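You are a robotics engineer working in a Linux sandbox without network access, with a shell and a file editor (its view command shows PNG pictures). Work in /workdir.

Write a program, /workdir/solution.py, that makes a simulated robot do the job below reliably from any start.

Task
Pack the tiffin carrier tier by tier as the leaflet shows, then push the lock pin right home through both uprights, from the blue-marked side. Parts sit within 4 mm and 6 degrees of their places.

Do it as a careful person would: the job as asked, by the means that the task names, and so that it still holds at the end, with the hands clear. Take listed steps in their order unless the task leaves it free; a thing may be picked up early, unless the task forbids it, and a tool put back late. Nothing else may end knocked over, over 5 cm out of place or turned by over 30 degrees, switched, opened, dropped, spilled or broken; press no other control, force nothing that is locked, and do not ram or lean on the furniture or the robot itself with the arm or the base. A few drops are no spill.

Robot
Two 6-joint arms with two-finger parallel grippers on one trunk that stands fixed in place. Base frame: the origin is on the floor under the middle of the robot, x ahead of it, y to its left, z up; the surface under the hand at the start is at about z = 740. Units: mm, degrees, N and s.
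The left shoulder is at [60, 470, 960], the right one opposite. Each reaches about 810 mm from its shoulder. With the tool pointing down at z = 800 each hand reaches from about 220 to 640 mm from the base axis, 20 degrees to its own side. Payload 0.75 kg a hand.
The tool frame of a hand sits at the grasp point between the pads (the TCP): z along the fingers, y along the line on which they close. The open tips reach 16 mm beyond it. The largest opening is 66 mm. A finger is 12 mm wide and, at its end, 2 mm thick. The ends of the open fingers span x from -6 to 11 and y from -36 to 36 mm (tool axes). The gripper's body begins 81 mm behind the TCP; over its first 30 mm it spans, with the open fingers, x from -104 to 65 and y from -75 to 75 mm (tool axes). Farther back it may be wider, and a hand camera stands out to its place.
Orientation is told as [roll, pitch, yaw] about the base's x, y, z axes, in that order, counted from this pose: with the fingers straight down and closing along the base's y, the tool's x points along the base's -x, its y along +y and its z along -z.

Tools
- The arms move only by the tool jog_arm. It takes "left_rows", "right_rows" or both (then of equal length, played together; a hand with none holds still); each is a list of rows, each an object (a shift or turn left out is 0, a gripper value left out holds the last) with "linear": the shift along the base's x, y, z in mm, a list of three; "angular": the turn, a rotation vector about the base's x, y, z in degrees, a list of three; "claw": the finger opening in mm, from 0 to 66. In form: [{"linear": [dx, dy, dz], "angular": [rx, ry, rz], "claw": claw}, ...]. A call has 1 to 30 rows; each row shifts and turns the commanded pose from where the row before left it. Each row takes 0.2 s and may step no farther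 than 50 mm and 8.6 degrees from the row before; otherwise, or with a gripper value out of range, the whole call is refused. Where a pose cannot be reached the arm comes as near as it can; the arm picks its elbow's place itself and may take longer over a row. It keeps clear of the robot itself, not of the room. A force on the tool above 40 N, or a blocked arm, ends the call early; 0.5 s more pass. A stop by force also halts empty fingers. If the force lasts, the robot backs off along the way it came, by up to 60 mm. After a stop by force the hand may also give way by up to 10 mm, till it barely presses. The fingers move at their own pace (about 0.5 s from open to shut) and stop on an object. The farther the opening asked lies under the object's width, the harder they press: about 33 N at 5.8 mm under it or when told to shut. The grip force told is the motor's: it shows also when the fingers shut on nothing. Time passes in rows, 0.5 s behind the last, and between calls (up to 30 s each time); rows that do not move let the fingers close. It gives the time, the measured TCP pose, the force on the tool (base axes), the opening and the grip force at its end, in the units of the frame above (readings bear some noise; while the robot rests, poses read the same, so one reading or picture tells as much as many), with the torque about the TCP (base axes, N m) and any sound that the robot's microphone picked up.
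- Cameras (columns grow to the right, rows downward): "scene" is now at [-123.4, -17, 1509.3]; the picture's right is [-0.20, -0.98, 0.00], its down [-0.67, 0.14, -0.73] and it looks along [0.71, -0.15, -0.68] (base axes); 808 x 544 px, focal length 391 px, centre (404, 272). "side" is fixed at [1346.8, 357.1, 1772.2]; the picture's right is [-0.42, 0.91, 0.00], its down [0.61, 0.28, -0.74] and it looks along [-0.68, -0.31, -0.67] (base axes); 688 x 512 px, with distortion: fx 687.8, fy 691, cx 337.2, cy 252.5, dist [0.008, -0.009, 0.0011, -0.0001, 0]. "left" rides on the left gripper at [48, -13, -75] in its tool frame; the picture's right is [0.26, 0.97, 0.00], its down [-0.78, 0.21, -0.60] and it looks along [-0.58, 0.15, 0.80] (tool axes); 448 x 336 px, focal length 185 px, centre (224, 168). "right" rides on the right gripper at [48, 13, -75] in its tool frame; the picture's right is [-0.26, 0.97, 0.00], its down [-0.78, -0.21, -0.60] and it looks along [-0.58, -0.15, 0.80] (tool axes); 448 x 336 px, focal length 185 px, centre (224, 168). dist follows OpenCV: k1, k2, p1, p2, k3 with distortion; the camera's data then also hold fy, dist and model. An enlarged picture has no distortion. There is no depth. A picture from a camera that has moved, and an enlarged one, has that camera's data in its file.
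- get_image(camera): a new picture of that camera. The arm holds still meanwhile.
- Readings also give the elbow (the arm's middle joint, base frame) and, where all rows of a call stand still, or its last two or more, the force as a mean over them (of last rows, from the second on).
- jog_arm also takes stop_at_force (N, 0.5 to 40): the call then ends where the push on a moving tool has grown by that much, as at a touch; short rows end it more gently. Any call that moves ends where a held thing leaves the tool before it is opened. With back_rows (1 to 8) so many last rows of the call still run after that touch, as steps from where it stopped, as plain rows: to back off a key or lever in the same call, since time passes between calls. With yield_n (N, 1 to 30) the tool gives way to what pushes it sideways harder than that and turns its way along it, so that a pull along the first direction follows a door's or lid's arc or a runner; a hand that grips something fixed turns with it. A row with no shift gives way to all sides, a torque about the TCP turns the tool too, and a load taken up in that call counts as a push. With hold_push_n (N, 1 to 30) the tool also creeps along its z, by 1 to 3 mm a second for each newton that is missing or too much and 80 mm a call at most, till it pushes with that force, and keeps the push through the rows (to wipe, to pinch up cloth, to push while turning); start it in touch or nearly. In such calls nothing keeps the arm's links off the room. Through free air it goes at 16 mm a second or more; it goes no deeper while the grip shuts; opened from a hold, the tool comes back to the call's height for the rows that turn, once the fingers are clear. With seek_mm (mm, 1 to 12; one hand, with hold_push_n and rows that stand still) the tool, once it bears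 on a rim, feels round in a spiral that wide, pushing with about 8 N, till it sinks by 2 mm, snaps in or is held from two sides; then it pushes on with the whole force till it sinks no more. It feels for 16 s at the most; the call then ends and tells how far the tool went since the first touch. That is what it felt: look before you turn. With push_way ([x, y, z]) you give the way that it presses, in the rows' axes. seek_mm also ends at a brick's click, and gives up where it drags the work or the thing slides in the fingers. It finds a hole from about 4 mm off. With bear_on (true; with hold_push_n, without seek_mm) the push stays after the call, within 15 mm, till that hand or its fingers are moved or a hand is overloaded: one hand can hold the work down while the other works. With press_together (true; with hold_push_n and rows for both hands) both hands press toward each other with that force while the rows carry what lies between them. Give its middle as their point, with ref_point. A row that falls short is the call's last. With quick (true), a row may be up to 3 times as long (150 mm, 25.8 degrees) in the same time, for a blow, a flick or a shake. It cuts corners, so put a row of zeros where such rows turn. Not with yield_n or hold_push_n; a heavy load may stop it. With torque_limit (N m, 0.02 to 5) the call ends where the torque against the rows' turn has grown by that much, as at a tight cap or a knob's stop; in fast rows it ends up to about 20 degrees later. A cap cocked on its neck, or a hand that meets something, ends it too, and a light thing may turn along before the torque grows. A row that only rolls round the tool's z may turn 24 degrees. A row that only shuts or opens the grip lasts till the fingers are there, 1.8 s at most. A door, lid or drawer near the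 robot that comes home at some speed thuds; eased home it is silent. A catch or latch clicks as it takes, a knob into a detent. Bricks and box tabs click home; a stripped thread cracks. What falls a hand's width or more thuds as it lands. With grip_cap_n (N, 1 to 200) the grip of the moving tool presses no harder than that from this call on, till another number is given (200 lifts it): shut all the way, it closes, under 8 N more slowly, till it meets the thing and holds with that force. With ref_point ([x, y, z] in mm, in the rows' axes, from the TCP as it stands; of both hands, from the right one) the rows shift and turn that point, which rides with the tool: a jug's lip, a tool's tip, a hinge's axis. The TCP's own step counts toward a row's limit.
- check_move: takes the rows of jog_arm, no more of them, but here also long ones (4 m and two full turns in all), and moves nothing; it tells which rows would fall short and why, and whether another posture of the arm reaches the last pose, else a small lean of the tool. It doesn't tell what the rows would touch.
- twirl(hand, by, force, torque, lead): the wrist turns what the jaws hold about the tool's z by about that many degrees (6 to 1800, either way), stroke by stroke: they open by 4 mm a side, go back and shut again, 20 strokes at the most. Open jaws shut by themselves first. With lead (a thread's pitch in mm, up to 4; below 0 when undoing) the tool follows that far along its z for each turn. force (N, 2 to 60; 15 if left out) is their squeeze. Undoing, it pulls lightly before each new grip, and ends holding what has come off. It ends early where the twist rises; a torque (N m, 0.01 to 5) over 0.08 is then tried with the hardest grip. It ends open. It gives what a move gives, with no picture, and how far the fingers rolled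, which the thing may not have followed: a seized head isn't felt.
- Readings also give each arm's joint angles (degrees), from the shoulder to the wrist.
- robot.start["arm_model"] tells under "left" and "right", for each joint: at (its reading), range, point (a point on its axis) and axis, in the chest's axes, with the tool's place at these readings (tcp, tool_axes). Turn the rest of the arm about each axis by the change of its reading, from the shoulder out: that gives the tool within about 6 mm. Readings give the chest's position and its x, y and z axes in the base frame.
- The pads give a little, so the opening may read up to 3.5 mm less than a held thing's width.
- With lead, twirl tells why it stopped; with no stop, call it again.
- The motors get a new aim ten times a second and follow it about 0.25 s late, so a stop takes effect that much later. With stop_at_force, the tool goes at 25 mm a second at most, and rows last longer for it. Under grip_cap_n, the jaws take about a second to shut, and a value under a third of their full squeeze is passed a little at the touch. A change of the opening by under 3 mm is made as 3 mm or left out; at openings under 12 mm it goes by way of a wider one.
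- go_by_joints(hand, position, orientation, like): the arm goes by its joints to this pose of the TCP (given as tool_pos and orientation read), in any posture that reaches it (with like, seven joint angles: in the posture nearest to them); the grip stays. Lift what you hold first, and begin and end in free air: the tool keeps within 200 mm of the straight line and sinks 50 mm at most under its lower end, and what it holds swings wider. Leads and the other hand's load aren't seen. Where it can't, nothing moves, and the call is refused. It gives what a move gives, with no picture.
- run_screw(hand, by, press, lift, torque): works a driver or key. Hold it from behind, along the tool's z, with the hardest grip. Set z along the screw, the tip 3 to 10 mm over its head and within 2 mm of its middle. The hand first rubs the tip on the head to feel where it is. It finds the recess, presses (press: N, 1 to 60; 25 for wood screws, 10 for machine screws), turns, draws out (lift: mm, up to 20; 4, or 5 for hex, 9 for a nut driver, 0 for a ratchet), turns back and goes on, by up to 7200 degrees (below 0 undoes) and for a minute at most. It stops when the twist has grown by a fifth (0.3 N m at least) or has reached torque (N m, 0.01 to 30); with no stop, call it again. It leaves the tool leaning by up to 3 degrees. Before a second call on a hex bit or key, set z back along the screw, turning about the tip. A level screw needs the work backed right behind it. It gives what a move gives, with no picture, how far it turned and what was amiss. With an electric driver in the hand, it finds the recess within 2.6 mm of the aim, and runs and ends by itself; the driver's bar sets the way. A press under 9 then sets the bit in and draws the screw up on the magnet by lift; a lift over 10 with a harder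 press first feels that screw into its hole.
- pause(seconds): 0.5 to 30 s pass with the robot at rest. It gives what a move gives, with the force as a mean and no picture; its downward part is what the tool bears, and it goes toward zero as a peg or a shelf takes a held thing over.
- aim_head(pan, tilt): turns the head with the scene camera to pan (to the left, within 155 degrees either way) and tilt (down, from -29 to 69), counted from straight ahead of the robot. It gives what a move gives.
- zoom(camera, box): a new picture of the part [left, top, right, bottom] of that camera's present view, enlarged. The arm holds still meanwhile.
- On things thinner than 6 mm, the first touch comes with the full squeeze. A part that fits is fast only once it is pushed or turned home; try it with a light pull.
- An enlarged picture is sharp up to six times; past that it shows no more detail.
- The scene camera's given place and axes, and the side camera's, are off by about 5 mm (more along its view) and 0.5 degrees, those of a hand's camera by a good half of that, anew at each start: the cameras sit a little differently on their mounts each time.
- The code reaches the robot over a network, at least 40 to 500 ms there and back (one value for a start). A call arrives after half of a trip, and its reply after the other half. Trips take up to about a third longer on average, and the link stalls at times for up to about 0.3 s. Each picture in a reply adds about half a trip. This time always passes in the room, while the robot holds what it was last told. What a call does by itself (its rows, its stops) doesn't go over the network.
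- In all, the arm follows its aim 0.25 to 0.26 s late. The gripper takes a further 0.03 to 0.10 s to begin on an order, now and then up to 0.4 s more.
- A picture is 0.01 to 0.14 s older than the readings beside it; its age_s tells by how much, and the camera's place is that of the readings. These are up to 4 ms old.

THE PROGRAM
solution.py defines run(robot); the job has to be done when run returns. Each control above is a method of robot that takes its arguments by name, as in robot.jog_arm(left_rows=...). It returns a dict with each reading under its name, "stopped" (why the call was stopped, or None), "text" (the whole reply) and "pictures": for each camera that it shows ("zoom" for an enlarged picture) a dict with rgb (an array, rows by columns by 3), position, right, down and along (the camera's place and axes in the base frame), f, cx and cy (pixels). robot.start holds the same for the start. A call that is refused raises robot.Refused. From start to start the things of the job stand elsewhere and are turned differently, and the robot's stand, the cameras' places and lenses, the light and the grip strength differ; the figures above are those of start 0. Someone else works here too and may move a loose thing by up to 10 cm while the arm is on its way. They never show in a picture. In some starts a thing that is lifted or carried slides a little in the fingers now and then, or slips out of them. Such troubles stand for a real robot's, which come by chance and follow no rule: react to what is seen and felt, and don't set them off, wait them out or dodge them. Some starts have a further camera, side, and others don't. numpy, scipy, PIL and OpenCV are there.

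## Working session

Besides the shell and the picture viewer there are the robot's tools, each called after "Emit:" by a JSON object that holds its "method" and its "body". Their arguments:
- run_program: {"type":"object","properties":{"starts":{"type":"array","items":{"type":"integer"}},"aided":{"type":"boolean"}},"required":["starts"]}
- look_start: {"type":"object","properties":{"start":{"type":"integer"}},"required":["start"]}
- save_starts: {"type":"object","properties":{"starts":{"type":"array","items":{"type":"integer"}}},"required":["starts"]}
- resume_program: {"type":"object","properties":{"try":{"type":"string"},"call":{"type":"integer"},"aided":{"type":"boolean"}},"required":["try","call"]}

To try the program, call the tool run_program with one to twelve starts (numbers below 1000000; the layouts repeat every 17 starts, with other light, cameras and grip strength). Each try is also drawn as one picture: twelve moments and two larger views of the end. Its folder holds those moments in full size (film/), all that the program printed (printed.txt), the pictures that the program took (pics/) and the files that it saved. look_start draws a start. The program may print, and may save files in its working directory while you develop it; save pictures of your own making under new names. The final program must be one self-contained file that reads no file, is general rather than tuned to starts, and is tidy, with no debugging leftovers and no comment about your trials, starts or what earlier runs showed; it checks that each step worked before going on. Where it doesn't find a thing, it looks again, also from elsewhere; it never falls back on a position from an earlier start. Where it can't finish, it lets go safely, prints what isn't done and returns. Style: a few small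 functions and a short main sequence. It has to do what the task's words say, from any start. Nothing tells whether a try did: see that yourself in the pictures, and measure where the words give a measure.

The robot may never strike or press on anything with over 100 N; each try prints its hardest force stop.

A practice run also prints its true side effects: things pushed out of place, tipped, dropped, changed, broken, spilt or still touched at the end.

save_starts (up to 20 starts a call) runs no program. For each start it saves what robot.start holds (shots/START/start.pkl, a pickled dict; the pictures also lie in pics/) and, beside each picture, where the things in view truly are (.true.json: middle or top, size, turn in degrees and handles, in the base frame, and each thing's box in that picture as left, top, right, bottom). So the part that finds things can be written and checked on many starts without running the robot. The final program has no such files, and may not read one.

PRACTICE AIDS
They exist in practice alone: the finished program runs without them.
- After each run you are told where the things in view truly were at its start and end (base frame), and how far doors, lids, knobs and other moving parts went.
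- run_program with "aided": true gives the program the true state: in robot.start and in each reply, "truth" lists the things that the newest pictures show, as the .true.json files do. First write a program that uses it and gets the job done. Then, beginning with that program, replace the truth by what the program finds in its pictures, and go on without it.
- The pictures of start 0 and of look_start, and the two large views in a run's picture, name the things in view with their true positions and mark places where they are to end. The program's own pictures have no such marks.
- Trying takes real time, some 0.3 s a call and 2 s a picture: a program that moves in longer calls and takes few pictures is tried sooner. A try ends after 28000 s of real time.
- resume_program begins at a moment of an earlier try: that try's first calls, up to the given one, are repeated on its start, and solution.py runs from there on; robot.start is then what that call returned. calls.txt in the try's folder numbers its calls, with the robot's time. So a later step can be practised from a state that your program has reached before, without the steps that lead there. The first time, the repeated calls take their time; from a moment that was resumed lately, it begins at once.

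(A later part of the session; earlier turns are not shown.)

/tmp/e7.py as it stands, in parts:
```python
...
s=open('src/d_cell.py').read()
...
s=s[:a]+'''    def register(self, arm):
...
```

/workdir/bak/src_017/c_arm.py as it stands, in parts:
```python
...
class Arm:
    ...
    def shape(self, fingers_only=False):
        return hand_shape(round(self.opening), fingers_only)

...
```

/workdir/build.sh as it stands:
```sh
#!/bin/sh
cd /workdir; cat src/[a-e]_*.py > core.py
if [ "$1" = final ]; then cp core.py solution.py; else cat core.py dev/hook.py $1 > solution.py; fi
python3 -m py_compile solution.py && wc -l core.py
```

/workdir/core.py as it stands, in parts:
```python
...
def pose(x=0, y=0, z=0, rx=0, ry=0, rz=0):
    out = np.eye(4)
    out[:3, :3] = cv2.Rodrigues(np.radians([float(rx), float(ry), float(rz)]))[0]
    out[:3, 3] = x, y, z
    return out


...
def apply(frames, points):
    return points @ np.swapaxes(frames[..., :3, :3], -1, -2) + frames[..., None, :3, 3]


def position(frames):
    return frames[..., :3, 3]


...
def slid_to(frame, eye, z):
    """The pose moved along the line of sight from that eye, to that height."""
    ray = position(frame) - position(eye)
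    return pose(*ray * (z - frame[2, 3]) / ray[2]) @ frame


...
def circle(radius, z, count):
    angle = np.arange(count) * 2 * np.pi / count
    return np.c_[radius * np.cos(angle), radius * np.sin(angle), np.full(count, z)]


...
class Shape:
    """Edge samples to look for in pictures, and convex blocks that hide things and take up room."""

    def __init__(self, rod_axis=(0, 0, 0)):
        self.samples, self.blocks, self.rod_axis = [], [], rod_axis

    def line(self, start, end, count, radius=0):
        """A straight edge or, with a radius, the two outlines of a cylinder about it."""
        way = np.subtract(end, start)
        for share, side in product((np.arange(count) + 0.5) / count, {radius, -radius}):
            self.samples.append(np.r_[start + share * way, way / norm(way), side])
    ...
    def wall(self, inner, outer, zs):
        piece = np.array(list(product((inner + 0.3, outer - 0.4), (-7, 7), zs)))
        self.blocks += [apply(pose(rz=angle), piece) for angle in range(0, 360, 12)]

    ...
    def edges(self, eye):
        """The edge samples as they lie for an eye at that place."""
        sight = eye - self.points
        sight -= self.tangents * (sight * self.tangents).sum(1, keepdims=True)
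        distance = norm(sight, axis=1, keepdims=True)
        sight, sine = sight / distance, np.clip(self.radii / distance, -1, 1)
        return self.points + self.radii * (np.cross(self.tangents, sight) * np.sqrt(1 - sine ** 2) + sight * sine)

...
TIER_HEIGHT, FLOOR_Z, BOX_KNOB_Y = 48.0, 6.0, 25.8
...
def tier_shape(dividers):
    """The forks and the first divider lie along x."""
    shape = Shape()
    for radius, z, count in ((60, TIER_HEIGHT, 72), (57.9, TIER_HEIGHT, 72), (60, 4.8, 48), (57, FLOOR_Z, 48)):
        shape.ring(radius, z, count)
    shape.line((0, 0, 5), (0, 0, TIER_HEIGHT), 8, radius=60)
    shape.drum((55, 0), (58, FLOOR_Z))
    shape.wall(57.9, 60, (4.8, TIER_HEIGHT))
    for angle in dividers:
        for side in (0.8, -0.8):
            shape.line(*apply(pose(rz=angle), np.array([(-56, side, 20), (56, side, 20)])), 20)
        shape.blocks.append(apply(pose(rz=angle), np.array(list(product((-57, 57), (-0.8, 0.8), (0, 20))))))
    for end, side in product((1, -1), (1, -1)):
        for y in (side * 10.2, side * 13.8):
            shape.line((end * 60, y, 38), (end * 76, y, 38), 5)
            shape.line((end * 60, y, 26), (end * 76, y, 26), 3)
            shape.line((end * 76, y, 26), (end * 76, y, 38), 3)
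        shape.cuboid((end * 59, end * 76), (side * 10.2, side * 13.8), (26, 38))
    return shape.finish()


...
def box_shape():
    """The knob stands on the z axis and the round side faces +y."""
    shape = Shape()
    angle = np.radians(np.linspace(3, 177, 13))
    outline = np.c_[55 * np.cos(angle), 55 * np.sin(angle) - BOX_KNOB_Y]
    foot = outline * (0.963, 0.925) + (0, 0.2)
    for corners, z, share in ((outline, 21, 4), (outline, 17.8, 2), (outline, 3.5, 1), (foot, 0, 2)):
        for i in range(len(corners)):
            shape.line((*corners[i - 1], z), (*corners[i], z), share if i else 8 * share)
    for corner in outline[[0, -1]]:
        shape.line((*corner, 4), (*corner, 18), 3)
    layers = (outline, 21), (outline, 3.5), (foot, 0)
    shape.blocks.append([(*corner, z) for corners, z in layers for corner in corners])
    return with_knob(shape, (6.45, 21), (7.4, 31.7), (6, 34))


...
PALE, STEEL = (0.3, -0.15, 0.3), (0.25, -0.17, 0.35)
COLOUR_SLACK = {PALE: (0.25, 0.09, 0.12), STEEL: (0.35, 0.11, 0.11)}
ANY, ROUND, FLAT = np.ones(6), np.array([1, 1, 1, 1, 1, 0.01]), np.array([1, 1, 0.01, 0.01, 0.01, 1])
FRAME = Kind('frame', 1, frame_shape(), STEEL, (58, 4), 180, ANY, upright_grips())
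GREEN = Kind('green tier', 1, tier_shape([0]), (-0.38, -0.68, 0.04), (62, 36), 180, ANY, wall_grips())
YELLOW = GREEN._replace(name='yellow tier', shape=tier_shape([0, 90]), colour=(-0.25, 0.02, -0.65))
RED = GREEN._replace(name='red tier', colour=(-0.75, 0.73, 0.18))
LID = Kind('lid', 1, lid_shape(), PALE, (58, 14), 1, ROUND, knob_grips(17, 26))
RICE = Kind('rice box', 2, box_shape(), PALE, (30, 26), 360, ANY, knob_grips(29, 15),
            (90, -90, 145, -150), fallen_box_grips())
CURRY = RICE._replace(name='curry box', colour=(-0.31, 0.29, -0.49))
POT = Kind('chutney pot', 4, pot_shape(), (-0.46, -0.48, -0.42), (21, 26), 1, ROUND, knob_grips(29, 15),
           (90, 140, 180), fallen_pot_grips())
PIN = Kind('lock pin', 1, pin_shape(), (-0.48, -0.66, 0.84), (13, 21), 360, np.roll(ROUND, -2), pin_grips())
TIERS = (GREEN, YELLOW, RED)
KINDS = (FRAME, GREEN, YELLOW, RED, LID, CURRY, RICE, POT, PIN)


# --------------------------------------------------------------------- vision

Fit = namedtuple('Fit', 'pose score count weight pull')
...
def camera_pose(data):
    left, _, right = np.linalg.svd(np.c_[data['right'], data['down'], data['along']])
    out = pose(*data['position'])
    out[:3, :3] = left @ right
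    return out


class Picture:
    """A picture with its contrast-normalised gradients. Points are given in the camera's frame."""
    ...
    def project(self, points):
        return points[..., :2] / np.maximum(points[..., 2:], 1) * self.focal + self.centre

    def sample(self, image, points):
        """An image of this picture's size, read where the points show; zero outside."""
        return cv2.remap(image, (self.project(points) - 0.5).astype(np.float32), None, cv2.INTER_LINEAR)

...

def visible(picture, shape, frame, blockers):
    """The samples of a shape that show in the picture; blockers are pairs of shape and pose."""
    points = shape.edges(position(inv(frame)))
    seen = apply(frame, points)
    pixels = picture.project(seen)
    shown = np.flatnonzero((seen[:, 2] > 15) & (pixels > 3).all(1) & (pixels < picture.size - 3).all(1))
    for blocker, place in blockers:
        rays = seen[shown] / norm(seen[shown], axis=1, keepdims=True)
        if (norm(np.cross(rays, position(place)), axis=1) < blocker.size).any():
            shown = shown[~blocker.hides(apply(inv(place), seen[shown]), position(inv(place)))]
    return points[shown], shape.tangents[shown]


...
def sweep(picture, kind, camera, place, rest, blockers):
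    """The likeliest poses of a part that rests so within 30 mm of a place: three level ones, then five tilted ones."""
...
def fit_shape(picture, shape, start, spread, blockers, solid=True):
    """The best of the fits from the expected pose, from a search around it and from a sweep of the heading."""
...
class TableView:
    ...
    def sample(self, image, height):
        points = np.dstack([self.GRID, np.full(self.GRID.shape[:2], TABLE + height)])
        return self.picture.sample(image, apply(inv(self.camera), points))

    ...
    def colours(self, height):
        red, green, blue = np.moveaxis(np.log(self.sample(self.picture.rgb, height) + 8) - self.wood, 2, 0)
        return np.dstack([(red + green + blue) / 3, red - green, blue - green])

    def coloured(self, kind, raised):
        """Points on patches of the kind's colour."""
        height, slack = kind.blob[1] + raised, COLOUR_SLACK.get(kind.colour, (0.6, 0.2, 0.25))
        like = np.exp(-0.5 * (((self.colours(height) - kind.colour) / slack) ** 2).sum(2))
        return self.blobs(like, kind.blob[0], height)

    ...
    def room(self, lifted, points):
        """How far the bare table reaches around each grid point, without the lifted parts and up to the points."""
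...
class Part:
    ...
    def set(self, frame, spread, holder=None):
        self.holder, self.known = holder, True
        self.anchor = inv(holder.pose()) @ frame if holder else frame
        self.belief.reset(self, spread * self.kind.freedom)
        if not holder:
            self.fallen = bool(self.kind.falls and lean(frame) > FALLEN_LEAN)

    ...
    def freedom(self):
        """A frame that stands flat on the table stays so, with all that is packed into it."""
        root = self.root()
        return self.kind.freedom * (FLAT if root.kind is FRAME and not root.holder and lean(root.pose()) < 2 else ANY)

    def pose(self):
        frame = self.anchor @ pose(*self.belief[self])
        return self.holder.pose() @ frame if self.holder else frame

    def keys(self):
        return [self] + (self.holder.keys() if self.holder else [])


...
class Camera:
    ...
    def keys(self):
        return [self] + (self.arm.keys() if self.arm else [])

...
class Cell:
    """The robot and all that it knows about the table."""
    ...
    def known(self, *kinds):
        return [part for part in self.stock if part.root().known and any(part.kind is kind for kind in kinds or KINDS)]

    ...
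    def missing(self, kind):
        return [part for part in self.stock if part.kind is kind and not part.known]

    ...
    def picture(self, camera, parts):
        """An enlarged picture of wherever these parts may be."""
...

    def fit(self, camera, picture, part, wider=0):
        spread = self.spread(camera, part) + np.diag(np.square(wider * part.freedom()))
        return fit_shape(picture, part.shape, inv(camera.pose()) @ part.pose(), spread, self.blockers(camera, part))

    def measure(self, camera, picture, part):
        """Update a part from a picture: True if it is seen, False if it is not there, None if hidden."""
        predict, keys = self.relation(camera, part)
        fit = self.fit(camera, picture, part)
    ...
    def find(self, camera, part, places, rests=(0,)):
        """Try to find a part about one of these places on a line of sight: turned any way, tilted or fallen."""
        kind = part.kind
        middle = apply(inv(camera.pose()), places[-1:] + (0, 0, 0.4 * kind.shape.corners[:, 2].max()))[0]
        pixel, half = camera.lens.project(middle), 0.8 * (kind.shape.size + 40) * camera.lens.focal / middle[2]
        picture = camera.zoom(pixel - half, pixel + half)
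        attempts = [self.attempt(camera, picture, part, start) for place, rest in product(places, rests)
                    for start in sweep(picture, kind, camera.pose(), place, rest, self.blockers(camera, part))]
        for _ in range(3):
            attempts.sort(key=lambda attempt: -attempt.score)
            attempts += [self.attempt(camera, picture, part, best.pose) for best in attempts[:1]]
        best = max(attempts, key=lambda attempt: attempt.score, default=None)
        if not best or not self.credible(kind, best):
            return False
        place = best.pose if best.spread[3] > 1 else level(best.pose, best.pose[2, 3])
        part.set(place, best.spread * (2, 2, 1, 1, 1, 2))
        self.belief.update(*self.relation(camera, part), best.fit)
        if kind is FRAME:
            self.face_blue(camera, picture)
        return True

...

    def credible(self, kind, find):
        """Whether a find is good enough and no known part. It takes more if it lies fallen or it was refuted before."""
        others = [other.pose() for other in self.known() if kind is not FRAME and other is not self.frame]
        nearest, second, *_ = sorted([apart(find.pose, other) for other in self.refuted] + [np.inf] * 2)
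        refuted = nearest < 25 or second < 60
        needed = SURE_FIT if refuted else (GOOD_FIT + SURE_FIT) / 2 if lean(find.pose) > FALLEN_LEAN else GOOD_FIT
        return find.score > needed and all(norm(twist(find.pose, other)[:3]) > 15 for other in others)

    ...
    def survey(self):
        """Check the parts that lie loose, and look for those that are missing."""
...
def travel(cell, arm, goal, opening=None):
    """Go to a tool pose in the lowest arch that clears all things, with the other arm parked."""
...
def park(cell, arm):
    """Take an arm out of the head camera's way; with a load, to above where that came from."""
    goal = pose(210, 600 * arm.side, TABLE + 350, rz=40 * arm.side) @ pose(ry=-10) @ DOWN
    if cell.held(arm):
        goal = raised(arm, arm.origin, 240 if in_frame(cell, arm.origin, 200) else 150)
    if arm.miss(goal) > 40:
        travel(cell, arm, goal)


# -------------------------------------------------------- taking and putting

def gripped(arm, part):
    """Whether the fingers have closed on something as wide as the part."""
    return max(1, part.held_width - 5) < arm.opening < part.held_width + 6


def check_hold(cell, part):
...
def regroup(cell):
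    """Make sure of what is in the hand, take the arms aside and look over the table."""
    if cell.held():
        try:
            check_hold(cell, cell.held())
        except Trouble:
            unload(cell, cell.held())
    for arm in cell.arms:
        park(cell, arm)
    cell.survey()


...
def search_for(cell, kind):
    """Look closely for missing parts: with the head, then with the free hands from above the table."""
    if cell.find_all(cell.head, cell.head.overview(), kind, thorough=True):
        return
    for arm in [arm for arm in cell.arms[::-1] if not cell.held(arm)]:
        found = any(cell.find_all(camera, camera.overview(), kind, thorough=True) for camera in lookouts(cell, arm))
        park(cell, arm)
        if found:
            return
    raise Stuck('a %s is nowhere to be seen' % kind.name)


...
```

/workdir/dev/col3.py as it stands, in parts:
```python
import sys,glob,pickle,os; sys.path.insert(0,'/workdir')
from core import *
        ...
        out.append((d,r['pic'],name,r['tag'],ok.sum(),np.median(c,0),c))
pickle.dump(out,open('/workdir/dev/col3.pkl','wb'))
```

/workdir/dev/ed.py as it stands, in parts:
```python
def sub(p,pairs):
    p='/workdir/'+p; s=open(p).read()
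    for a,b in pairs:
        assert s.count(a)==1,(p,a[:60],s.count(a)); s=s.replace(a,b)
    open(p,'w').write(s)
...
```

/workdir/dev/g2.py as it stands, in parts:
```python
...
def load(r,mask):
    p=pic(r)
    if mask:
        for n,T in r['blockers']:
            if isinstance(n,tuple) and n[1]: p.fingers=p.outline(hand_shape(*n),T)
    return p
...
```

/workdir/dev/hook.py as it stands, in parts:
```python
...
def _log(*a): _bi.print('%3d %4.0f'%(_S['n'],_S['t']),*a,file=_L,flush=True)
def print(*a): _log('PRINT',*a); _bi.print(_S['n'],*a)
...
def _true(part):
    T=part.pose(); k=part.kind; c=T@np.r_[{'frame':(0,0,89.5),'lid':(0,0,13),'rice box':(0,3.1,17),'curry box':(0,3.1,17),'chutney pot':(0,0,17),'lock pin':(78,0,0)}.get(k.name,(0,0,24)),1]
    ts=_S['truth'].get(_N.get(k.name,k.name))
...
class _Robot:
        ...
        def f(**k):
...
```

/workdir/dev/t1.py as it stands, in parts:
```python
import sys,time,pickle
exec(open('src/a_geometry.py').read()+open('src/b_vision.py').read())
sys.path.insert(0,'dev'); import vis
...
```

```bash
cd /workdir && cat > dev/col4.py <<'EOF'
import sys,pickle; sys.path.insert(0,'/workdir')
from core import *
np.set_printoptions(precision=2,suppress=True,linewidth=200)
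O=pickle.load(open('/workdir/dev/col3.pkl','rb')); K={k.name:k for k in KINDS}
W=np.array([0.22,-0.4])
for group in (TIERS,(RICE,CURRY)):
  for k in group:
    S=[o for o in O if o[2]==k.name]; own=[]; other=[]; n=[]
    for o in S:
        if o[4]<1: continue
        c=np.log(o[6]+8); t=c[:,[0,2]]-c[:,[1]]-W
        d=np.array([norm((t-r.colour[1:])/COLOUR_SLACK.get(r.colour,(0.6,0.2,0.25))[1:],axis=1) for r in group])
        v=np.bincount(d.argmin(0),minlength=len(group))/len(t); i=[r.name for r in group].index(k.name)
        own.append(v[i]); other.append(np.delete(v,i).max()); n.append(len(t))
    own,other,n=map(np.array,(own,other,n)); F=np.array([o[3].startswith('find') for o in S if o[4]>=1])
    for m in (8,12):
        g=n>=m
        print(k.name,'min',m,'n',g.sum(),'own<.1/.2/.3/.5',[(own[g]<x).sum() for x in(.1,.2,.3,.5)],'swap not caught at .2/.3/.5',[(other[g]>=x).sum() for x in(.2,.3,.5)],'finds',F.sum(),'few',(F&~g).sum(),'min own',own[F].min().round(2),'max other',other[F].max().round(2))
    print('  ',[(o[0][-12:],o[1],o[3][:16],int(o[4]),round(w,2)) for o,w in zip([o for o in S if o[4]>=1],own) if w<.3 and o[4]>=8][:6])
EOF
python3 dev/col4.py | sed 's/np.int64//g; s/np.float64//g'
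```

```text
green tier min 8 n 1637 own<.1/.2/.3/.5 [(1), (3), (5), (7)] swap not caught at .2/.3/.5 [(111), (36), (10)] finds 47 few 0 min own 0.9 max other 0.1
green tier min 12 n 1123 own<.1/.2/.3/.5 [(0), (0), (0), (0)] swap not caught at .2/.3/.5 [(27), (4), (0)] finds 47 few 0 min own 0.9 max other 0.1
   [('043_start131', 386, 'left/green tier', 8, (0.25)), ('044_start138', 393, 'left/green tier', 11, (0.18)), ('044_start140', 356, 'left/green tier', 8, (0.25)), ('044_start145', 276, 'left/green tier', 8, (0.0)), ('047_start184', 400, 'left/green tier', 11, (0.18))]
yellow tier min 8 n 2496 own<.1/.2/.3/.5 [(0), (0), (0), (3)] swap not caught at .2/.3/.5 [(110), (56), (5)] finds 47 few 0 min own 0.65 max other 0.35
yellow tier min 12 n 1585 own<.1/.2/.3/.5 [(0), (0), (0), (0)] swap not caught at .2/.3/.5 [(83), (45), (1)] finds 47 few 0 min own 0.65 max other 0.35
   []
red tier min 8 n 2223 own<.1/.2/.3/.5 [(0), (0), (0), (0)] swap not caught at .2/.3/.5 [(451), (60), (0)] finds 48 few 0 min own 0.89 max other 0.11
red tier min 12 n 1167 own<.1/.2/.3/.5 [(0), (0), (0), (0)] swap not caught at .2/.3/.5 [(74), (4), (0)] finds 48 few 0 min own 0.89 max other 0.11
   []
rice box min 8 n 2640 own<.1/.2/.3/.5 [(0), (0), (0), (0)] swap not caught at .2/.3/.5 [(0), (0), (0)] finds 103 few 0 min own 1.0 max other 0.0
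rice box min 12 n 2594 own<.1/.2/.3/.5 [(0), (0), (0), (0)] swap not caught at .2/.3/.5 [(0), (0), (0)] finds 103 few 0 min own 1.0 max other 0.0
   []
curry box min 8 n 2319 own<.1/.2/.3/.5 [(0), (0), (0), (0)] swap not caught at .2/.3/.5 [(13), (3), (0)] finds 97 few 0 min own 1.0 max other 0.0
curry box min 12 n 2297 own<.1/.2/.3/.5 [(0), (0), (0), (0)] swap not caught at .2/.3/.5 [(13), (3), (0)] finds 97 few 0 min own 1.0 max other 0.0
   []
```

```bash
cd /workdir && cat > /tmp/e.py <<'EOF'
import sys; sys.path.insert(0,'/workdir/dev')
from ed import sub
sub('src/a_geometry.py',[
('''    """Edge samples to look for in pictures, and convex blocks that hide things and take up room."""
''','''    """Edge samples and painted points to look for in pictures, and convex blocks that hide things and take up room."""
'''),
('''        self.samples, self.blocks, self.rod_axis = [], [], rod_axis
''','''        self.samples, self.paint, self.blocks, self.rod_axis = [], np.zeros((0, 3)), [], rod_axis
'''),
('''    shape.wall(57.9, 60, (4.8, TIER_HEIGHT))
''','''    shape.wall(57.9, 60, (4.8, TIER_HEIGHT))
    shape.paint = np.vstack([circle(60.1, 40, 18), circle(57.8, 40, 18)])
'''),
('''    shape.blocks.append([(*corner, z) for corners, z in layers for corner in corners])
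''','''    shape.blocks.append([(*corner, z) for corners, z in layers for corner in corners])
    shape.paint = np.vstack([circle(13, 21, 16), circle(19, 21, 16), circle(3, 34, 4)])
'''),
('''COLOUR_SLACK = {PALE: (0.25, 0.09, 0.12), STEEL: (0.35, 0.11, 0.11)}
''','''TABLE_TINT = (0.22, -0.4)
'''),
('''KINDS = (FRAME, GREEN, YELLOW, RED, LID, CURRY, RICE, POT, PIN)''','''KINDS = (FRAME, GREEN, YELLOW, RED, LID, CURRY, RICE, POT, PIN)


def colour_slack(kind):
    return np.array({PALE: (0.25, 0.09, 0.12), STEEL: (0.35, 0.11, 0.11)}.get(kind.colour, (0.6, 0.2, 0.25)))'''),
])
sub('src/b_vision.py',[
('''def visible(picture, shape, frame, blockers):
    """The samples of a shape that show in the picture; blockers are pairs of shape and pose."""
    points = shape.edges(position(inv(frame)))
    seen = apply(frame, points)
    pixels''','''def unhidden(picture, seen, blockers):
    """Which of these points show in the picture; blockers are pairs of shape and pose."""
    pixels'''),
('''    return points[shown], shape.tangents[shown]
''','''    return shown


def visible(picture, shape, frame, blockers):
    """The edge samples of a shape that show in the picture."""
    points = shape.edges(position(inv(frame)))
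    shown = unhidden(picture, apply(frame, points), blockers)
    return points[shown], shape.tangents[shown]


def miscoloured(picture, kind, frame, blockers):
    """Whether a tier or a box shows enough of its paint to tell that it is another kind of the same shape."""
    seen = apply(frame, kind.shape.paint)
    seen = seen[unhidden(picture, seen, blockers + [(kind.shape, frame)])]
    if len(seen) < 12:
        return False
    red, green, blue = np.log(picture.sample(picture.rgb, seen[None])[0] + 8).T
    tints, rivals = np.c_[red - green, blue - green] - TABLE_TINT, TIERS if kind in TIERS else (RICE, CURRY)
    votes = np.argmin([norm((tints - rival.colour[1:]) / colour_slack(rival)[1:], axis=1) for rival in rivals], axis=0)
    return np.mean(votes == rivals.index(kind)) < 0.4
'''),
('''        height, slack = kind.blob[1] + raised, COLOUR_SLACK.get(kind.colour, (0.6, 0.2, 0.25))
        like = np.exp(-0.5 * (((self.colours(height) - kind.colour) / slack) ** 2).sum(2))
''','''        height = kind.blob[1] + raised
        like = np.exp(-0.5 * (((self.colours(height) - kind.colour) / colour_slack(kind)) ** 2).sum(2))
'''),
])
sub('src/d_cell.py',[
('''    def fit(self, camera, picture, part, wider=0):
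        spread = self.spread(camera, part) + np.diag(np.square(wider * part.freedom()))
        return fit_shape(picture, part.shape, inv(camera.pose()) @ part.pose(), spread, self.blockers(camera, part))
''','''    def fit(self, camera, picture, part, wider=0):
        """The best fit of a part about where it is believed to be; it scores zero in the wrong colour."""
        spread = self.spread(camera, part) + np.diag(np.square(wider * part.freedom()))
        blockers = self.blockers(camera, part)
        fit = fit_shape(picture, part.shape, inv(camera.pose()) @ part.pose(), spread, blockers)
        return fit._replace(score=0) if miscoloured(picture, part.kind, fit.pose, blockers) else fit
'''),
('''not self.credible(kind, best)''','''not self.credible(camera, kind, best)'''),
('''    def credible(self, kind, find):''','''    def credible(self, camera, kind, find):'''),
('''and other is not self.frame]
''','''and other is not self.frame]
        others += [slid_to(twin.pose(), camera.pose(), find.pose[2, 3]) for twin in self.known(kind)]
'''),
])
sub('src/e_task.py',[
('''then with the free hands from above the table."""
''','''then with the free hands from above the table."""
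    park_both(cell)
'''),
('''        travel(cell, arm, goal)


# -------------------------------------------------------- taking and putting
''','''        travel(cell, arm, goal)


def park_both(cell):
    for arm in cell.arms:
        park(cell, arm)


# -------------------------------------------------------- taking and putting
'''),
('''    for arm in cell.arms:
        park(cell, arm)
    cell.survey()
''','''    park_both(cell)
    cell.survey()
'''),
('''            for arm in cell.arms:
                park(cell, arm)
            return
''','''            return park_both(cell)
'''),
])
EOF
python3 /tmp/e.py && ./build.sh && python3 dev/unused.py && grep -n "COLOUR_SLACK" -r src dev/hook.py; cat > dev/col5.py <<'EOF'
import sys,json; sys.path.insert(0,'/workdir')
from core import *
from PIL import Image
P='/workdir/runs/049_start209/pics/'
for n in ('294_zoom','295_zoom','296_zoom','228_zoom'):
    d=json.load(open(P+n+'.json')); print(d.keys() if n=='294_zoom' else '')
    d['rgb']=np.asarray(Image.open(P+n+'.png').convert('RGB'))
    pic=Picture(d); cam=camera_pose(d)
    for place in ((528,-328,749),(689,-343,740),(623,105,740)):
        for kind in (RICE,CURRY):
            px=pic.project(apply(inv(cam),np.array([place],float)))[0]
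            if (px<-50).any() or (px>pic.size+50).any(): continue
            best=max((fit_shape(pic,kind.shape,inv(cam)@s,np.diag(np.square([5,5,6,5,5,4])),[]) for s in sweep(pic,kind,cam,np.array(place,float),0,[])),key=lambda f:f.score,default=None)
            if best: print(n,place,kind.name,'%.2f'%best.score,best.count,position(cam@best.pose).round(),miscoloured(pic,kind,best.pose,[]))
EOF
python3 dev/col5.py
```

```text
1872 core.py
once: ['__getitem__', '__getattr__']
long: [(1883, 189), (1890, 135), (1893, 134), (1908, 140), (1931, 160), (1933, 276), (1940, 187), (1941, 298), (1944, 155), (1947, 163), (1948, 249), (1950, 386), (1952, 269), (1954, 222), (1956, 359), (1957, 242), (1964, 164)]
big: [(20, 'find'), (20, 'packing_plan'), (20, 'step'), (20, 'tier_shape'), (21, 'frame_plan'), (21, 'line_up'), (21, 'pick'), (22, 'sweep')]
dict_keys(['position', 'right', 'down', 'along', 'f', 'cx', 'cy', 'age_s'])
294_zoom (528, -328, 749) rice box 0.78 120 [ 525. -322.  751.] True
294_zoom (528, -328, 749) curry box 0.78 120 [ 525. -322.  751.] False

295_zoom (528, -328, 749) rice box 0.75 145 [ 526. -322.  751.] True
295_zoom (528, -328, 749) curry box 0.75 145 [ 526. -322.  751.] False

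296_zoom (528, -328, 749) rice box 0.80 166 [ 526. -322.  750.] True
296_zoom (528, -328, 749) curry box 0.80 166 [ 526. -322.  750.] False
296_zoom (689, -343, 740) rice box 0.70 165 [ 687. -327.  741.] False
296_zoom (689, -343, 740) curry box 0.70 165 [ 687. -327.  741.] True

228_zoom (623, 105, 740) rice box 0.56 169 [615.  93. 751.] False
228_zoom (623, 105, 740) curry box 0.56 169 [615.  93. 751.] True
```

```bash
cd /workdir && cp -r src bak/src_051 && cat > dev/blind.py <<'EOF'
_bl=dict(kinds=None,done=set())
_find0=Cell.find
def _find(s,camera,part,places,rests=(0,)):
    if _bl['kinds'] is None:
        rng=np.random.default_rng(int(s.robot.start['pictures']['scene']['rgb'].sum()))
        _bl['kinds']=[k.name for k in KINDS if rng.random()<(.2 if k is FRAME else .45) or k is RICE]; _log('PRINT blind',_bl['kinds'])
    if camera is s.head and part.kind.name in _bl['kinds'] and part.kind.name not in _bl['done'] and len(s.missing(part.kind))==1: return False
    r=_find0(s,camera,part,places,rests)
    if r and camera.arm: _bl['done'].add(part.kind.name); _log('PRINT hand found',part.kind.name,_true(part))
    return r
Cell.find=_find
EOF
./build.sh dev/blind.py
```

```text
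1872 core.py
```

Emit:
{"method": "run_program", "body": {"starts": [209,185,186,187,191,193,194,195,196,200], "aided": true}}

```text
start 209: the program ran to its end; ended at 1606 s after 857 calls; force stops 0; side effects: none; picture: runs/051_start209/film.png
truly, at the start (base frame, mm): tiffin frame middle [457.0, 74.0, 829.0], turned -19.0 degrees; green tier middle [360.0, 295.0, 773.0], turned 42.0 degrees; rice box middle [623.0, 105.0, 757.0], turned -74.0 degrees; rice box middle [689.0, -343.0, 757.0], turned 141.0 degrees; yellow tier middle [368.0, 440.0, 773.0], turned -48.0 degrees; chutney pot middle [316.0, -75.0, 757.0], turned -37.0 degrees; chutney pot middle [435.0, -169.0, 766.0], turned -88.0 degrees; chutney pot middle [437.0, -241.0, 766.0], turned -88.0 degrees; chutney pot middle [490.0, -448.0, 757.0], turned 171.0 degrees; red tier middle [514.0, 432.0, 773.0], turned 42.0 degrees; curry box middle [512.0, -133.0, 766.0], turned -89.0 degrees; curry box middle [528.0, -328.0, 766.0], turned 66.0 degrees; tiffin lid middle [506.0, 286.0, 762.0], turned -93.0 degrees; lock pin middle [372.0, -208.0, 761.0], turned 94.0 degrees; pot board middle [484.0, -203.0, 750.0], turned -88.0 degrees; tier board middle [437.0, 363.0, 744.0], turned -93.0 degrees
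truly, at the end (base frame, mm): tiffin frame middle [345.0, -2.0, 829.0], turned -120.0 degrees; green tier middle [346.0, -2.0, 768.0], turned -120.0 degrees; rice box middle [370.0, -17.0, 767.0], turned -120.0 degrees; rice box middle [321.0, 11.0, 767.0], turned 61.0 degrees; yellow tier middle [346.0, -2.0, 811.0], turned -120.0 degrees; chutney pot middle [313.0, -10.0, 810.0], turned 134.0 degrees; chutney pot middle [355.0, -35.0, 810.0], turned 152.0 degrees; chutney pot middle [337.0, 29.0, 810.0], turned -22.0 degrees; chutney pot middle [378.0, 6.0, 810.0], turned -159.0 degrees; red tier middle [346.0, -1.0, 854.0], turned -120.0 degrees; curry box middle [371.0, -16.0, 853.0], turned -119.0 degrees; curry box middle [320.0, 13.0, 853.0], turned 60.0 degrees; tiffin lid middle [346.0, -2.0, 886.0], turned -138.0 degrees; lock pin middle [343.0, -7.0, 903.0], turned -105.0 degrees
101 Looking again: the right arm was stopped: stopped in row 6 (right hand): the held thing left the tool; the commanded pose is now the measured one
281 Looking again: the right arm was stopped: stopped in row 9 (right hand): the held thing left the tool; the commanded pose is now the measured one
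473 Looking again: the right arm was stopped: stopped in row 5 (right hand): the held thing left the tool; the commanded pose is now the measured one
857 The carrier is packed and locked.

start 185: the program ran to its end; ended at 1593 s after 702 calls; force stops 0; side effects: none; picture: runs/051_start185/film.png
truly, at the start (base frame, mm): tiffin frame middle [440.0, 72.0, 829.0], turned 88.0 degrees; green tier middle [333.0, 275.0, 773.0], turned 48.0 degrees; rice box middle [562.0, -82.0, 766.0], turned -173.0 degrees; rice box middle [554.0, -368.0, 765.0], turned 79.0 degrees; yellow tier middle [264.0, 469.0, 773.0], turned -83.0 degrees; chutney pot middle [358.0, -401.0, 757.0], turned 15.0 degrees; chutney pot middle [377.0, -184.0, 766.0], turned -90.0 degrees; chutney pot middle [377.0, -256.0, 766.0], turned -90.0 degrees; chutney pot middle [274.0, -350.0, 763.0], turned 86.0 degrees; red tier middle [470.0, 429.0, 773.0], turned 48.0 degrees; curry box middle [454.0, -151.0, 766.0], turned -90.0 degrees; curry box middle [454.0, -289.0, 766.0], turned -90.0 degrees; tiffin lid middle [479.0, 283.0, 762.0], turned -87.0 degrees; lock pin middle [313.0, -222.0, 761.0], turned 93.0 degrees; pot board middle [425.0, -220.0, 750.0], turned -90.0 degrees; tier board middle [402.0, 352.0, 744.0], turned -87.0 degrees
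truly, at the end (base frame, mm): tiffin frame middle [301.0, 3.0, 829.0], turned -104.0 degrees; green tier middle [301.0, 4.0, 768.0], turned -104.0 degrees; rice box middle [330.0, -3.0, 767.0], turned -104.0 degrees; rice box middle [273.0, 10.0, 767.0], turned 76.0 degrees; yellow tier middle [302.0, 4.0, 811.0], turned 76.0 degrees; chutney pot middle [319.0, -25.0, 810.0], turned -118.0 degrees; chutney pot middle [332.0, 21.0, 810.0], turned -89.0 degrees; chutney pot middle [284.0, 33.0, 810.0], turned -29.0 degrees; chutney pot middle [272.0, -15.0, 810.0], turned 87.0 degrees; red tier middle [302.0, 4.0, 854.0], turned -104.0 degrees; curry box middle [273.0, 11.0, 853.0], turned 76.0 degrees; curry box middle [331.0, -4.0, 853.0], turned -104.0 degrees; tiffin lid middle [302.0, 3.0, 886.0], turned -101.0 degrees; lock pin middle [301.0, -2.0, 903.0], turned 166.0 degrees
702 The carrier is packed and locked.

start 186: the program ran to its end; ended at 1554 s after 774 calls; force stops 0; side effects: none; picture: runs/051_start186/film.png
truly, at the start (base frame, mm): tiffin frame middle [475.0, -98.0, 829.0], turned 83.0 degrees; green tier middle [373.0, 143.0, 773.0], turned 41.0 degrees; rice box middle [559.0, -283.0, 766.0], turned -47.0 degrees; rice box middle [494.0, -418.0, 766.0], turned -161.0 degrees; yellow tier middle [382.0, 289.0, 773.0], turned -49.0 degrees; chutney pot middle [350.0, -21.0, 757.0], turned 34.0 degrees; chutney pot middle [366.0, -315.0, 766.0], turned -155.0 degrees; chutney pot middle [389.0, -413.0, 766.0], turned 12.0 degrees; chutney pot middle [720.0, -376.0, 757.0], turned 79.0 degrees; red tier middle [528.0, 279.0, 773.0], turned 41.0 degrees; curry box middle [454.0, -301.0, 766.0], turned -90.0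 degrees; curry box middle [609.0, -576.0, 757.0], turned -156.0 degrees; tiffin lid middle [519.0, 133.0, 762.0], turned -94.0 degrees; lock pin middle [313.0, -372.0, 761.0], turned 90.0 degrees; tier board middle [450.0, 211.0, 744.0], turned -94.0 degrees; pot board middle [425.0, -370.0, 750.0], turned -90.0 degrees
truly, at the end (base frame, mm): tiffin frame middle [307.0, -66.0, 829.0], turned -90.0 degrees; green tier middle [307.0, -65.0, 768.0], turned -89.0 degrees; rice box middle [336.0, -66.0, 767.0], turned -90.0 degrees; rice box middle [278.0, -66.0, 767.0], turned 91.0 degrees; yellow tier middle [307.0, -65.0, 811.0], turned -90.0 degrees; chutney pot middle [332.0, -42.0, 810.0], turned 34.0 degrees; chutney pot middle [330.0, -89.0, 810.0], turned 130.0 degrees; chutney pot middle [283.0, -42.0, 810.0], turned 133.0 degrees; chutney pot middle [283.0, -89.0, 810.0], turned -86.0 degrees; red tier middle [307.0, -66.0, 854.0], turned -90.0 degrees; curry box middle [337.0, -66.0, 853.0], turned -90.0 degrees; curry box middle [278.0, -66.0, 853.0], turned 91.0 degrees; tiffin lid middle [307.0, -66.0, 886.0], turned -108.0 degrees; lock pin middle [306.0, -71.0, 903.0], turned -124.0 degrees
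718 Looking again: there is no way to pack the lock pin
774 The carrier is packed and locked.

start 187: the program ran to its end; ended at 1580 s after 762 calls; force stops 0; side effects: none; picture: runs/051_start187/film.png
truly, at the start (base frame, mm): tiffin frame middle [528.0, -103.0, 829.0], turned -121.0 degrees; green tier middle [397.0, 118.0, 773.0], turned 47.0 degrees; rice box middle [398.0, -572.0, 757.0], turned -169.0 degrees; rice box middle [584.0, -439.0, 766.0], turned -90.0 degrees; yellow tier middle [392.0, 264.0, 773.0], turned -43.0 degrees; chutney pot middle [352.0, -58.0, 757.0], turned 2.0 degrees; chutney pot middle [429.0, -345.0, 766.0], turned 83.0 degrees; chutney pot middle [427.0, -406.0, 766.0], turned -90.0 degrees; chutney pot middle [354.0, -163.0, 757.0], turned -118.0 degrees; red tier middle [538.0, 269.0, 773.0], turned 47.0 degrees; curry box middle [548.0, -328.0, 766.0], turned 169.0 degrees; curry box middle [504.0, -439.0, 766.0], turned -90.0 degrees; tiffin lid middle [609.0, 77.0, 762.0], turned -172.0 degrees; lock pin middle [363.0, -372.0, 761.0], turned 93.0 degrees; tier board middle [468.0, 194.0, 744.0], turned -88.0 degrees; pot board middle [475.0, -370.0, 750.0], turned -90.0 degrees
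truly, at the end (base frame, mm): tiffin frame middle [358.0, -43.0, 829.0], turned -105.0 degrees; green tier middle [358.0, -43.0, 768.0], turned 76.0 degrees; rice box middle [387.0, -50.0, 767.0], turned -104.0 degrees; rice box middle [329.0, -36.0, 767.0], turned 76.0 degrees; yellow tier middle [359.0, -43.0, 811.0], turned -105.0 degrees; chutney pot middle [376.0, -71.0, 810.0], turned -133.0 degrees; chutney pot middle [387.0, -25.0, 810.0], turned 112.0 degrees; chutney pot middle [329.0, -60.0, 810.0], turned -150.0 degrees; chutney pot middle [343.0, -13.0, 810.0], turned -57.0 degrees; red tier middle [359.0, -42.0, 854.0], turned 76.0 degrees; curry box middle [331.0, -35.0, 853.0], turned 76.0 degrees; curry box middle [389.0, -49.0, 853.0], turned -104.0 degrees; tiffin lid middle [359.0, -43.0, 886.0], turned 174.0 degrees; lock pin middle [358.0, -48.0, 903.0], turned -15.0 degrees
228 Looking again: the rice box is not under the hand
762 The carrier is packed and locked.

start 191: the program ran to its end; ended at 612 s after 153 calls; force stops 0; side effects: none; picture: runs/051_start191/film.png
truly, at the start (base frame, mm): tiffin frame middle [405.0, 74.0, 829.0], turned -103.0 degrees; green tier middle [304.0, 262.0, 772.0], turned -85.0 degrees; rice box middle [581.0, 95.0, 757.0], turned 94.0 degrees; rice box middle [531.0, -347.0, 761.0], turned -123.0 degrees; yellow tier middle [352.0, 483.0, 773.0], turned -45.0 degrees; chutney pot middle [283.0, 15.0, 757.0], turned -102.0 degrees; chutney pot middle [367.0, -111.0, 766.0], turned -137.0 degrees; chutney pot middle [399.0, -209.0, 766.0], turned 36.0 degrees; chutney pot middle [666.0, -265.0, 757.0], turned 12.0 degrees; red tier middle [498.0, 483.0, 773.0], turned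 45.0 degrees; curry box middle [454.0, -101.0, 766.0], turned -90.0 degrees; curry box middle [370.0, -391.0, 757.0], turned -166.0 degrees; tiffin lid middle [498.0, 337.0, 762.0], turned -90.0 degrees; lock pin middle [313.0, -172.0, 761.0], turned 92.0 degrees; pot board middle [425.0, -170.0, 750.0], turned -90.0 degrees; tier board middle [425.0, 410.0, 744.0], turned -90.0 degrees
truly, at the end (base frame, mm): tiffin frame middle [405.0, 74.0, 829.0], turned -103.0 degrees; green tier middle [304.0, 262.0, 772.0], turned -85.0 degrees; rice box middle [581.0, 95.0, 757.0], turned 94.0 degrees; rice box middle [531.0, -347.0, 761.0], turned -123.0 degrees; yellow tier middle [352.0, 483.0, 773.0], turned -45.0 degrees; chutney pot middle [283.0, 15.0, 757.0], turned -102.0 degrees; chutney pot middle [367.0, -111.0, 766.0], turned -137.0 degrees; chutney pot middle [399.0, -209.0, 766.0], turned 36.0 degrees; chutney pot middle [666.0, -265.0, 757.0], turned 12.0 degrees; red tier middle [498.0, 483.0, 773.0], turned 45.0 degrees; curry box middle [454.0, -101.0, 766.0], turned -90.0 degrees; curry box middle [370.0, -391.0, 757.0], turned -166.0 degrees; tiffin lid middle [498.0, 337.0, 762.0], turned -90.0 degrees; lock pin middle [313.0, -172.0, 761.0], turned 92.0 degrees
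153 Giving up: a frame is nowhere to be seen
153 Not packed: green tier, rice box, yellow tier, chutney pot, red tier, curry box, lid, lock pin

start 193: the program ran to its end; ended at 1819 s after 825 calls; force stops 0; side effects: none; picture: runs/051_start193/film.png
truly, at the start (base frame, mm): tiffin frame middle [512.0, 30.0, 829.0], turned 62.0 degrees; green tier middle [347.0, 286.0, 773.0], turned 42.0 degrees; rice box middle [534.0, -151.0, 766.0], turned -90.0 degrees; rice box middle [636.0, -326.0, 757.0], turned 0.0 degrees; yellow tier middle [355.0, 431.0, 773.0], turned -48.0 degrees; chutney pot middle [346.0, -71.0, 762.0], turned 166.0 degrees; chutney pot middle [377.0, -184.0, 766.0], turned -90.0 degrees; chutney pot middle [377.0, -256.0, 766.0], turned -90.0 degrees; chutney pot middle [403.0, -426.0, 757.0], turned 97.0 degrees; red tier middle [501.0, 423.0, 773.0], turned 42.0 degrees; curry box middle [454.0, -151.0, 766.0], turned -90.0 degrees; curry box middle [508.0, -393.0, 763.0], turned 84.0 degrees; tiffin lid middle [542.0, 215.0, 762.0], turned -107.0 degrees; lock pin middle [313.0, -222.0, 761.0], turned 93.0 degrees; pot board middle [425.0, -220.0, 750.0], turned -90.0 degrees; tier board middle [424.0, 354.0, 744.0], turned -93.0 degrees
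truly, at the end (base frame, mm): tiffin frame middle [293.0, 50.0, 829.0], turned -90.0 degrees; green tier middle [293.0, 51.0, 768.0], turned -90.0 degrees; rice box middle [263.0, 50.0, 767.0], turned 89.0 degrees; rice box middle [322.0, 50.0, 767.0], turned -90.0 degrees; yellow tier middle [293.0, 50.0, 811.0], turned -90.0 degrees; chutney pot middle [317.0, 27.0, 810.0], turned -12.0 degrees; chutney pot middle [270.0, 74.0, 810.0], turned -15.0 degrees; chutney pot middle [316.0, 74.0, 810.0], turned -59.0 degrees; chutney pot middle [270.0, 27.0, 810.0], turned 127.0 degrees; red tier middle [293.0, 51.0, 854.0], turned -90.0 degrees; curry box middle [322.0, 50.0, 853.0], turned -90.0 degrees; curry box middle [264.0, 51.0, 853.0], turned 90.0 degrees; tiffin lid middle [293.0, 50.0, 886.0], turned -136.0 degrees; lock pin middle [294.0, 45.0, 903.0], turned -120.0 degrees
103 Looking again: there is no way to pack the green tier
825 The carrier is packed and locked.

start 194: the program ran to its end; ended at 1512 s after 721 calls; force stops 0; side effects: none; picture: runs/051_start194/film.png
truly, at the start (base frame, mm): tiffin frame middle [547.0, -54.0, 829.0], turned 81.0 degrees; green tier middle [402.0, 187.0, 773.0], turned 45.0 degrees; rice box middle [632.0, -288.0, 764.0], turned -4.0 degrees; rice box middle [597.0, -379.0, 766.0], turned -25.0 degrees; yellow tier middle [402.0, 333.0, 773.0], turned -45.0 degrees; chutney pot middle [602.0, -176.0, 764.0], turned -120.0 degrees; chutney pot middle [427.0, -284.0, 766.0], turned -90.0 degrees; chutney pot middle [471.0, -351.0, 766.0], turned -155.0 degrees; chutney pot middle [377.0, -503.0, 757.0], turned 81.0 degrees; red tier middle [548.0, 333.0, 773.0], turned 45.0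 degrees; curry box middle [504.0, -251.0, 766.0], turned -90.0 degrees; curry box middle [493.0, -502.0, 762.0], turned -87.0 degrees; tiffin lid middle [548.0, 187.0, 762.0], turned -90.0 degrees; lock pin middle [363.0, -322.0, 761.0], turned 87.0 degrees; pot board middle [475.0, -320.0, 750.0], turned -90.0 degrees; tier board middle [475.0, 260.0, 744.0], turned -90.0 degrees
truly, at the end (base frame, mm): tiffin frame middle [345.0, -67.0, 829.0], turned -119.0 degrees; green tier middle [345.0, -67.0, 768.0], turned -119.0 degrees; rice box middle [319.0, -52.0, 767.0], turned 61.0 degrees; rice box middle [370.0, -81.0, 767.0], turned -119.0 degrees; yellow tier middle [345.0, -67.0, 811.0], turned -119.0 degrees; chutney pot middle [311.0, -76.0, 810.0], turned 49.0 degrees; chutney pot middle [336.0, -33.0, 810.0], turned -29.0 degrees; chutney pot middle [379.0, -57.0, 810.0], turned -154.0 degrees; chutney pot middle [355.0, -100.0, 810.0], turned -53.0 degrees; red tier middle [345.0, -67.0, 854.0], turned -119.0 degrees; curry box middle [320.0, -52.0, 853.0], turned 61.0 degrees; curry box middle [371.0, -81.0, 853.0], turned -119.0 degrees; tiffin lid middle [344.0, -68.0, 886.0], turned -119.0 degrees; lock pin middle [343.0, -72.0, 903.0], turned -141.0 degrees
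721 The carrier is packed and locked.

start 195: the program ran to its end; ended at 2360 s after 1129 calls; force stops 0; side effects: none; picture: runs/051_start195/film.png
truly, at the start (base frame, mm): tiffin frame middle [552.0, 30.0, 829.0], turned 98.0 degrees; green tier middle [393.0, 276.0, 773.0], turned 47.0 degrees; rice box middle [379.0, 32.0, 757.0], turned 50.0 degrees; rice box middle [608.0, -312.0, 766.0], turned -56.0 degrees; yellow tier middle [387.0, 422.0, 773.0], turned -43.0 degrees; chutney pot middle [298.0, -250.0, 757.0], turned -2.0 degrees; chutney pot middle [427.0, -184.0, 766.0], turned -90.0 degrees; chutney pot middle [465.0, -261.0, 766.0], turned -62.0 degrees; chutney pot middle [421.0, -418.0, 757.0], turned 4.0 degrees; red tier middle [533.0, 428.0, 773.0], turned 47.0 degrees; curry box middle [504.0, -151.0, 766.0], turned -90.0 degrees; curry box middle [532.0, -424.0, 757.0], turned 167.0 degrees; tiffin lid middle [539.0, 282.0, 762.0], turned -88.0 degrees; lock pin middle [363.0, -222.0, 761.0], turned 91.0 degrees; pot board middle [475.0, -220.0, 750.0], turned -90.0 degrees; tier board middle [463.0, 352.0, 744.0], turned -88.0 degrees
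truly, at the end (base frame, mm): tiffin frame middle [492.0, -10.0, 829.0], turned -104.0 degrees; green tier middle [493.0, -11.0, 768.0], turned 76.0 degrees; rice box middle [464.0, -4.0, 767.0], turned 76.0 degrees; rice box middle [523.0, -18.0, 767.0], turned -104.0 degrees; yellow tier middle [493.0, -10.0, 811.0], turned 76.0 degrees; chutney pot middle [463.0, -27.0, 810.0], turned -91.0 degrees; chutney pot middle [522.0, 8.0, 810.0], turned -135.0 degrees; chutney pot middle [476.0, 19.0, 810.0], turned 2.0 degrees; chutney pot middle [511.0, -40.0, 810.0], turned 20.0 degrees; red tier middle [493.0, -10.0, 854.0], turned -104.0 degrees; curry box middle [463.0, -4.0, 853.0], turned 76.0 degrees; curry box middle [520.0, -17.0, 853.0], turned -104.0 degrees; tiffin lid middle [492.0, -9.0, 886.0], turned -120.0 degrees; lock pin middle [491.0, -16.0, 903.0], turned -130.0 degrees
465 Looking again: the chutney pot is not seated
530 Looking again: the right arm was stopped: stopped in row 5 (right hand): the held thing left the tool; the commanded pose is now the measured one
572 Looking again: the chutney pot is not seated
1041 Looking again: the left arm was stopped: out of reach
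1129 The carrier is packed and locked.

start 196: the program ran to its end; ended at 1764 s after 778 calls; force stops 0; side effects: none; picture: runs/051_start196/film.png
truly, at the start (base frame, mm): tiffin frame middle [453.0, -14.0, 829.0], turned 13.0 degrees; green tier middle [351.0, 189.0, 773.0], turned 43.0 degrees; rice box middle [563.0, -181.0, 766.0], turned 141.0 degrees; rice box middle [537.0, -369.0, 766.0], turned -87.0 degrees; yellow tier middle [355.0, 335.0, 773.0], turned -47.0 degrees; chutney pot middle [697.0, -396.0, 757.0], turned 24.0 degrees; chutney pot middle [375.0, -272.0, 766.0], turned -87.0 degrees; chutney pot middle [378.0, -344.0, 766.0], turned -87.0 degrees; chutney pot middle [378.0, -205.0, 766.0], turned 65.0 degrees; red tier middle [501.0, 331.0, 773.0], turned 43.0 degrees; curry box middle [450.0, -235.0, 766.0], turned -87.0 degrees; curry box middle [330.0, -503.0, 757.0], turned -175.0 degrees; tiffin lid middle [497.0, 184.0, 762.0], turned -92.0 degrees; lock pin middle [312.0, -313.0, 761.0], turned 95.0 degrees; tier board middle [426.0, 260.0, 744.0], turned -92.0 degrees; pot board middle [424.0, -305.0, 750.0], turned -87.0 degrees
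truly, at the end (base frame, mm): tiffin frame middle [318.0, -53.0, 829.0], turned -90.0 degrees; green tier middle [319.0, -53.0, 768.0], turned -90.0 degrees; rice box middle [289.0, -54.0, 767.0], turned 90.0 degrees; rice box middle [348.0, -51.0, 767.0], turned -90.0 degrees; yellow tier middle [318.0, -52.0, 811.0], turned -90.0 degrees; chutney pot middle [295.0, -77.0, 810.0], turned -96.0 degrees; chutney pot middle [294.0, -28.0, 810.0], turned 3.0 degrees; chutney pot middle [341.0, -28.0, 810.0], turned -42.0 degrees; chutney pot middle [342.0, -77.0, 810.0], turned -24.0 degrees; red tier middle [318.0, -53.0, 854.0], turned -90.0 degrees; curry box middle [346.0, -53.0, 853.0], turned -89.0 degrees; curry box middle [289.0, -54.0, 853.0], turned 90.0 degrees; tiffin lid middle [318.0, -53.0, 886.0], turned -121.0 degrees; lock pin middle [318.0, -59.0, 903.0], turned -114.0 degrees
590 Looking again: the right arm was stopped: stopped in row 5 (right hand): the held thing left the tool; the commanded pose is now the measured one
778 The carrier is packed and locked.

start 200: the program ran to its end; ended at 1562 s after 753 calls; force stops 0; side effects: none; picture: runs/051_start200/film.png
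truly, at the start (base frame, mm): tiffin frame middle [461.0, 28.0, 829.0], turned -63.0 degrees; green tier middle [352.0, 237.0, 773.0], turned 45.0 degrees; rice box middle [566.0, -240.0, 766.0], turned -160.0 degrees; rice box middle [589.0, -360.0, 764.0], turned 175.0 degrees; yellow tier middle [352.0, 383.0, 773.0], turned -45.0 degrees; chutney pot middle [245.0, -249.0, 757.0], turned -11.0 degrees; chutney pot middle [377.0, -234.0, 766.0], turned -90.0 degrees; chutney pot middle [394.0, -312.0, 766.0], turned -180.0 degrees; chutney pot middle [332.0, -140.0, 766.0], turned -22.0 degrees; red tier middle [498.0, 383.0, 773.0], turned 45.0 degrees; curry box middle [454.0, -201.0, 766.0], turned -90.0 degrees; curry box middle [454.0, -339.0, 766.0], turned -90.0 degrees; tiffin lid middle [498.0, 237.0, 762.0], turned -90.0 degrees; lock pin middle [313.0, -272.0, 761.0], turned 92.0 degrees; pot board middle [425.0, -270.0, 750.0], turned -90.0 degrees; tier board middle [425.0, 310.0, 744.0], turned -90.0 degrees
truly, at the end (base frame, mm): tiffin frame middle [333.0, -17.0, 829.0], turned -105.0 degrees; green tier middle [334.0, -17.0, 768.0], turned -105.0 degrees; rice box middle [362.0, -24.0, 767.0], turned -104.0 degrees; rice box middle [306.0, -11.0, 767.0], turned 75.0 degrees; yellow tier middle [334.0, -18.0, 811.0], turned -104.0 degrees; chutney pot middle [349.0, -48.0, 810.0], turned -88.0 degrees; chutney pot middle [305.0, -35.0, 810.0], turned -27.0 degrees; chutney pot middle [316.0, 12.0, 810.0], turned -104.0 degrees; chutney pot middle [362.0, 0.0, 810.0], turned -21.0 degrees; red tier middle [333.0, -18.0, 854.0], turned -104.0 degrees; curry box middle [305.0, -11.0, 853.0], turned 76.0 degrees; curry box middle [362.0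, -24.0, 853.0], turned -104.0 degrees; tiffin lid middle [333.0, -17.0, 886.0], turned -135.0 degrees; lock pin middle [331.0, -23.0, 903.0], turned -15.0 degrees
368 Looking again: the right arm was stopped: stopped in row 5 (right hand): the held thing left the tool; the commanded pose is now the measured one
753 The carrier is packed and locked.
```

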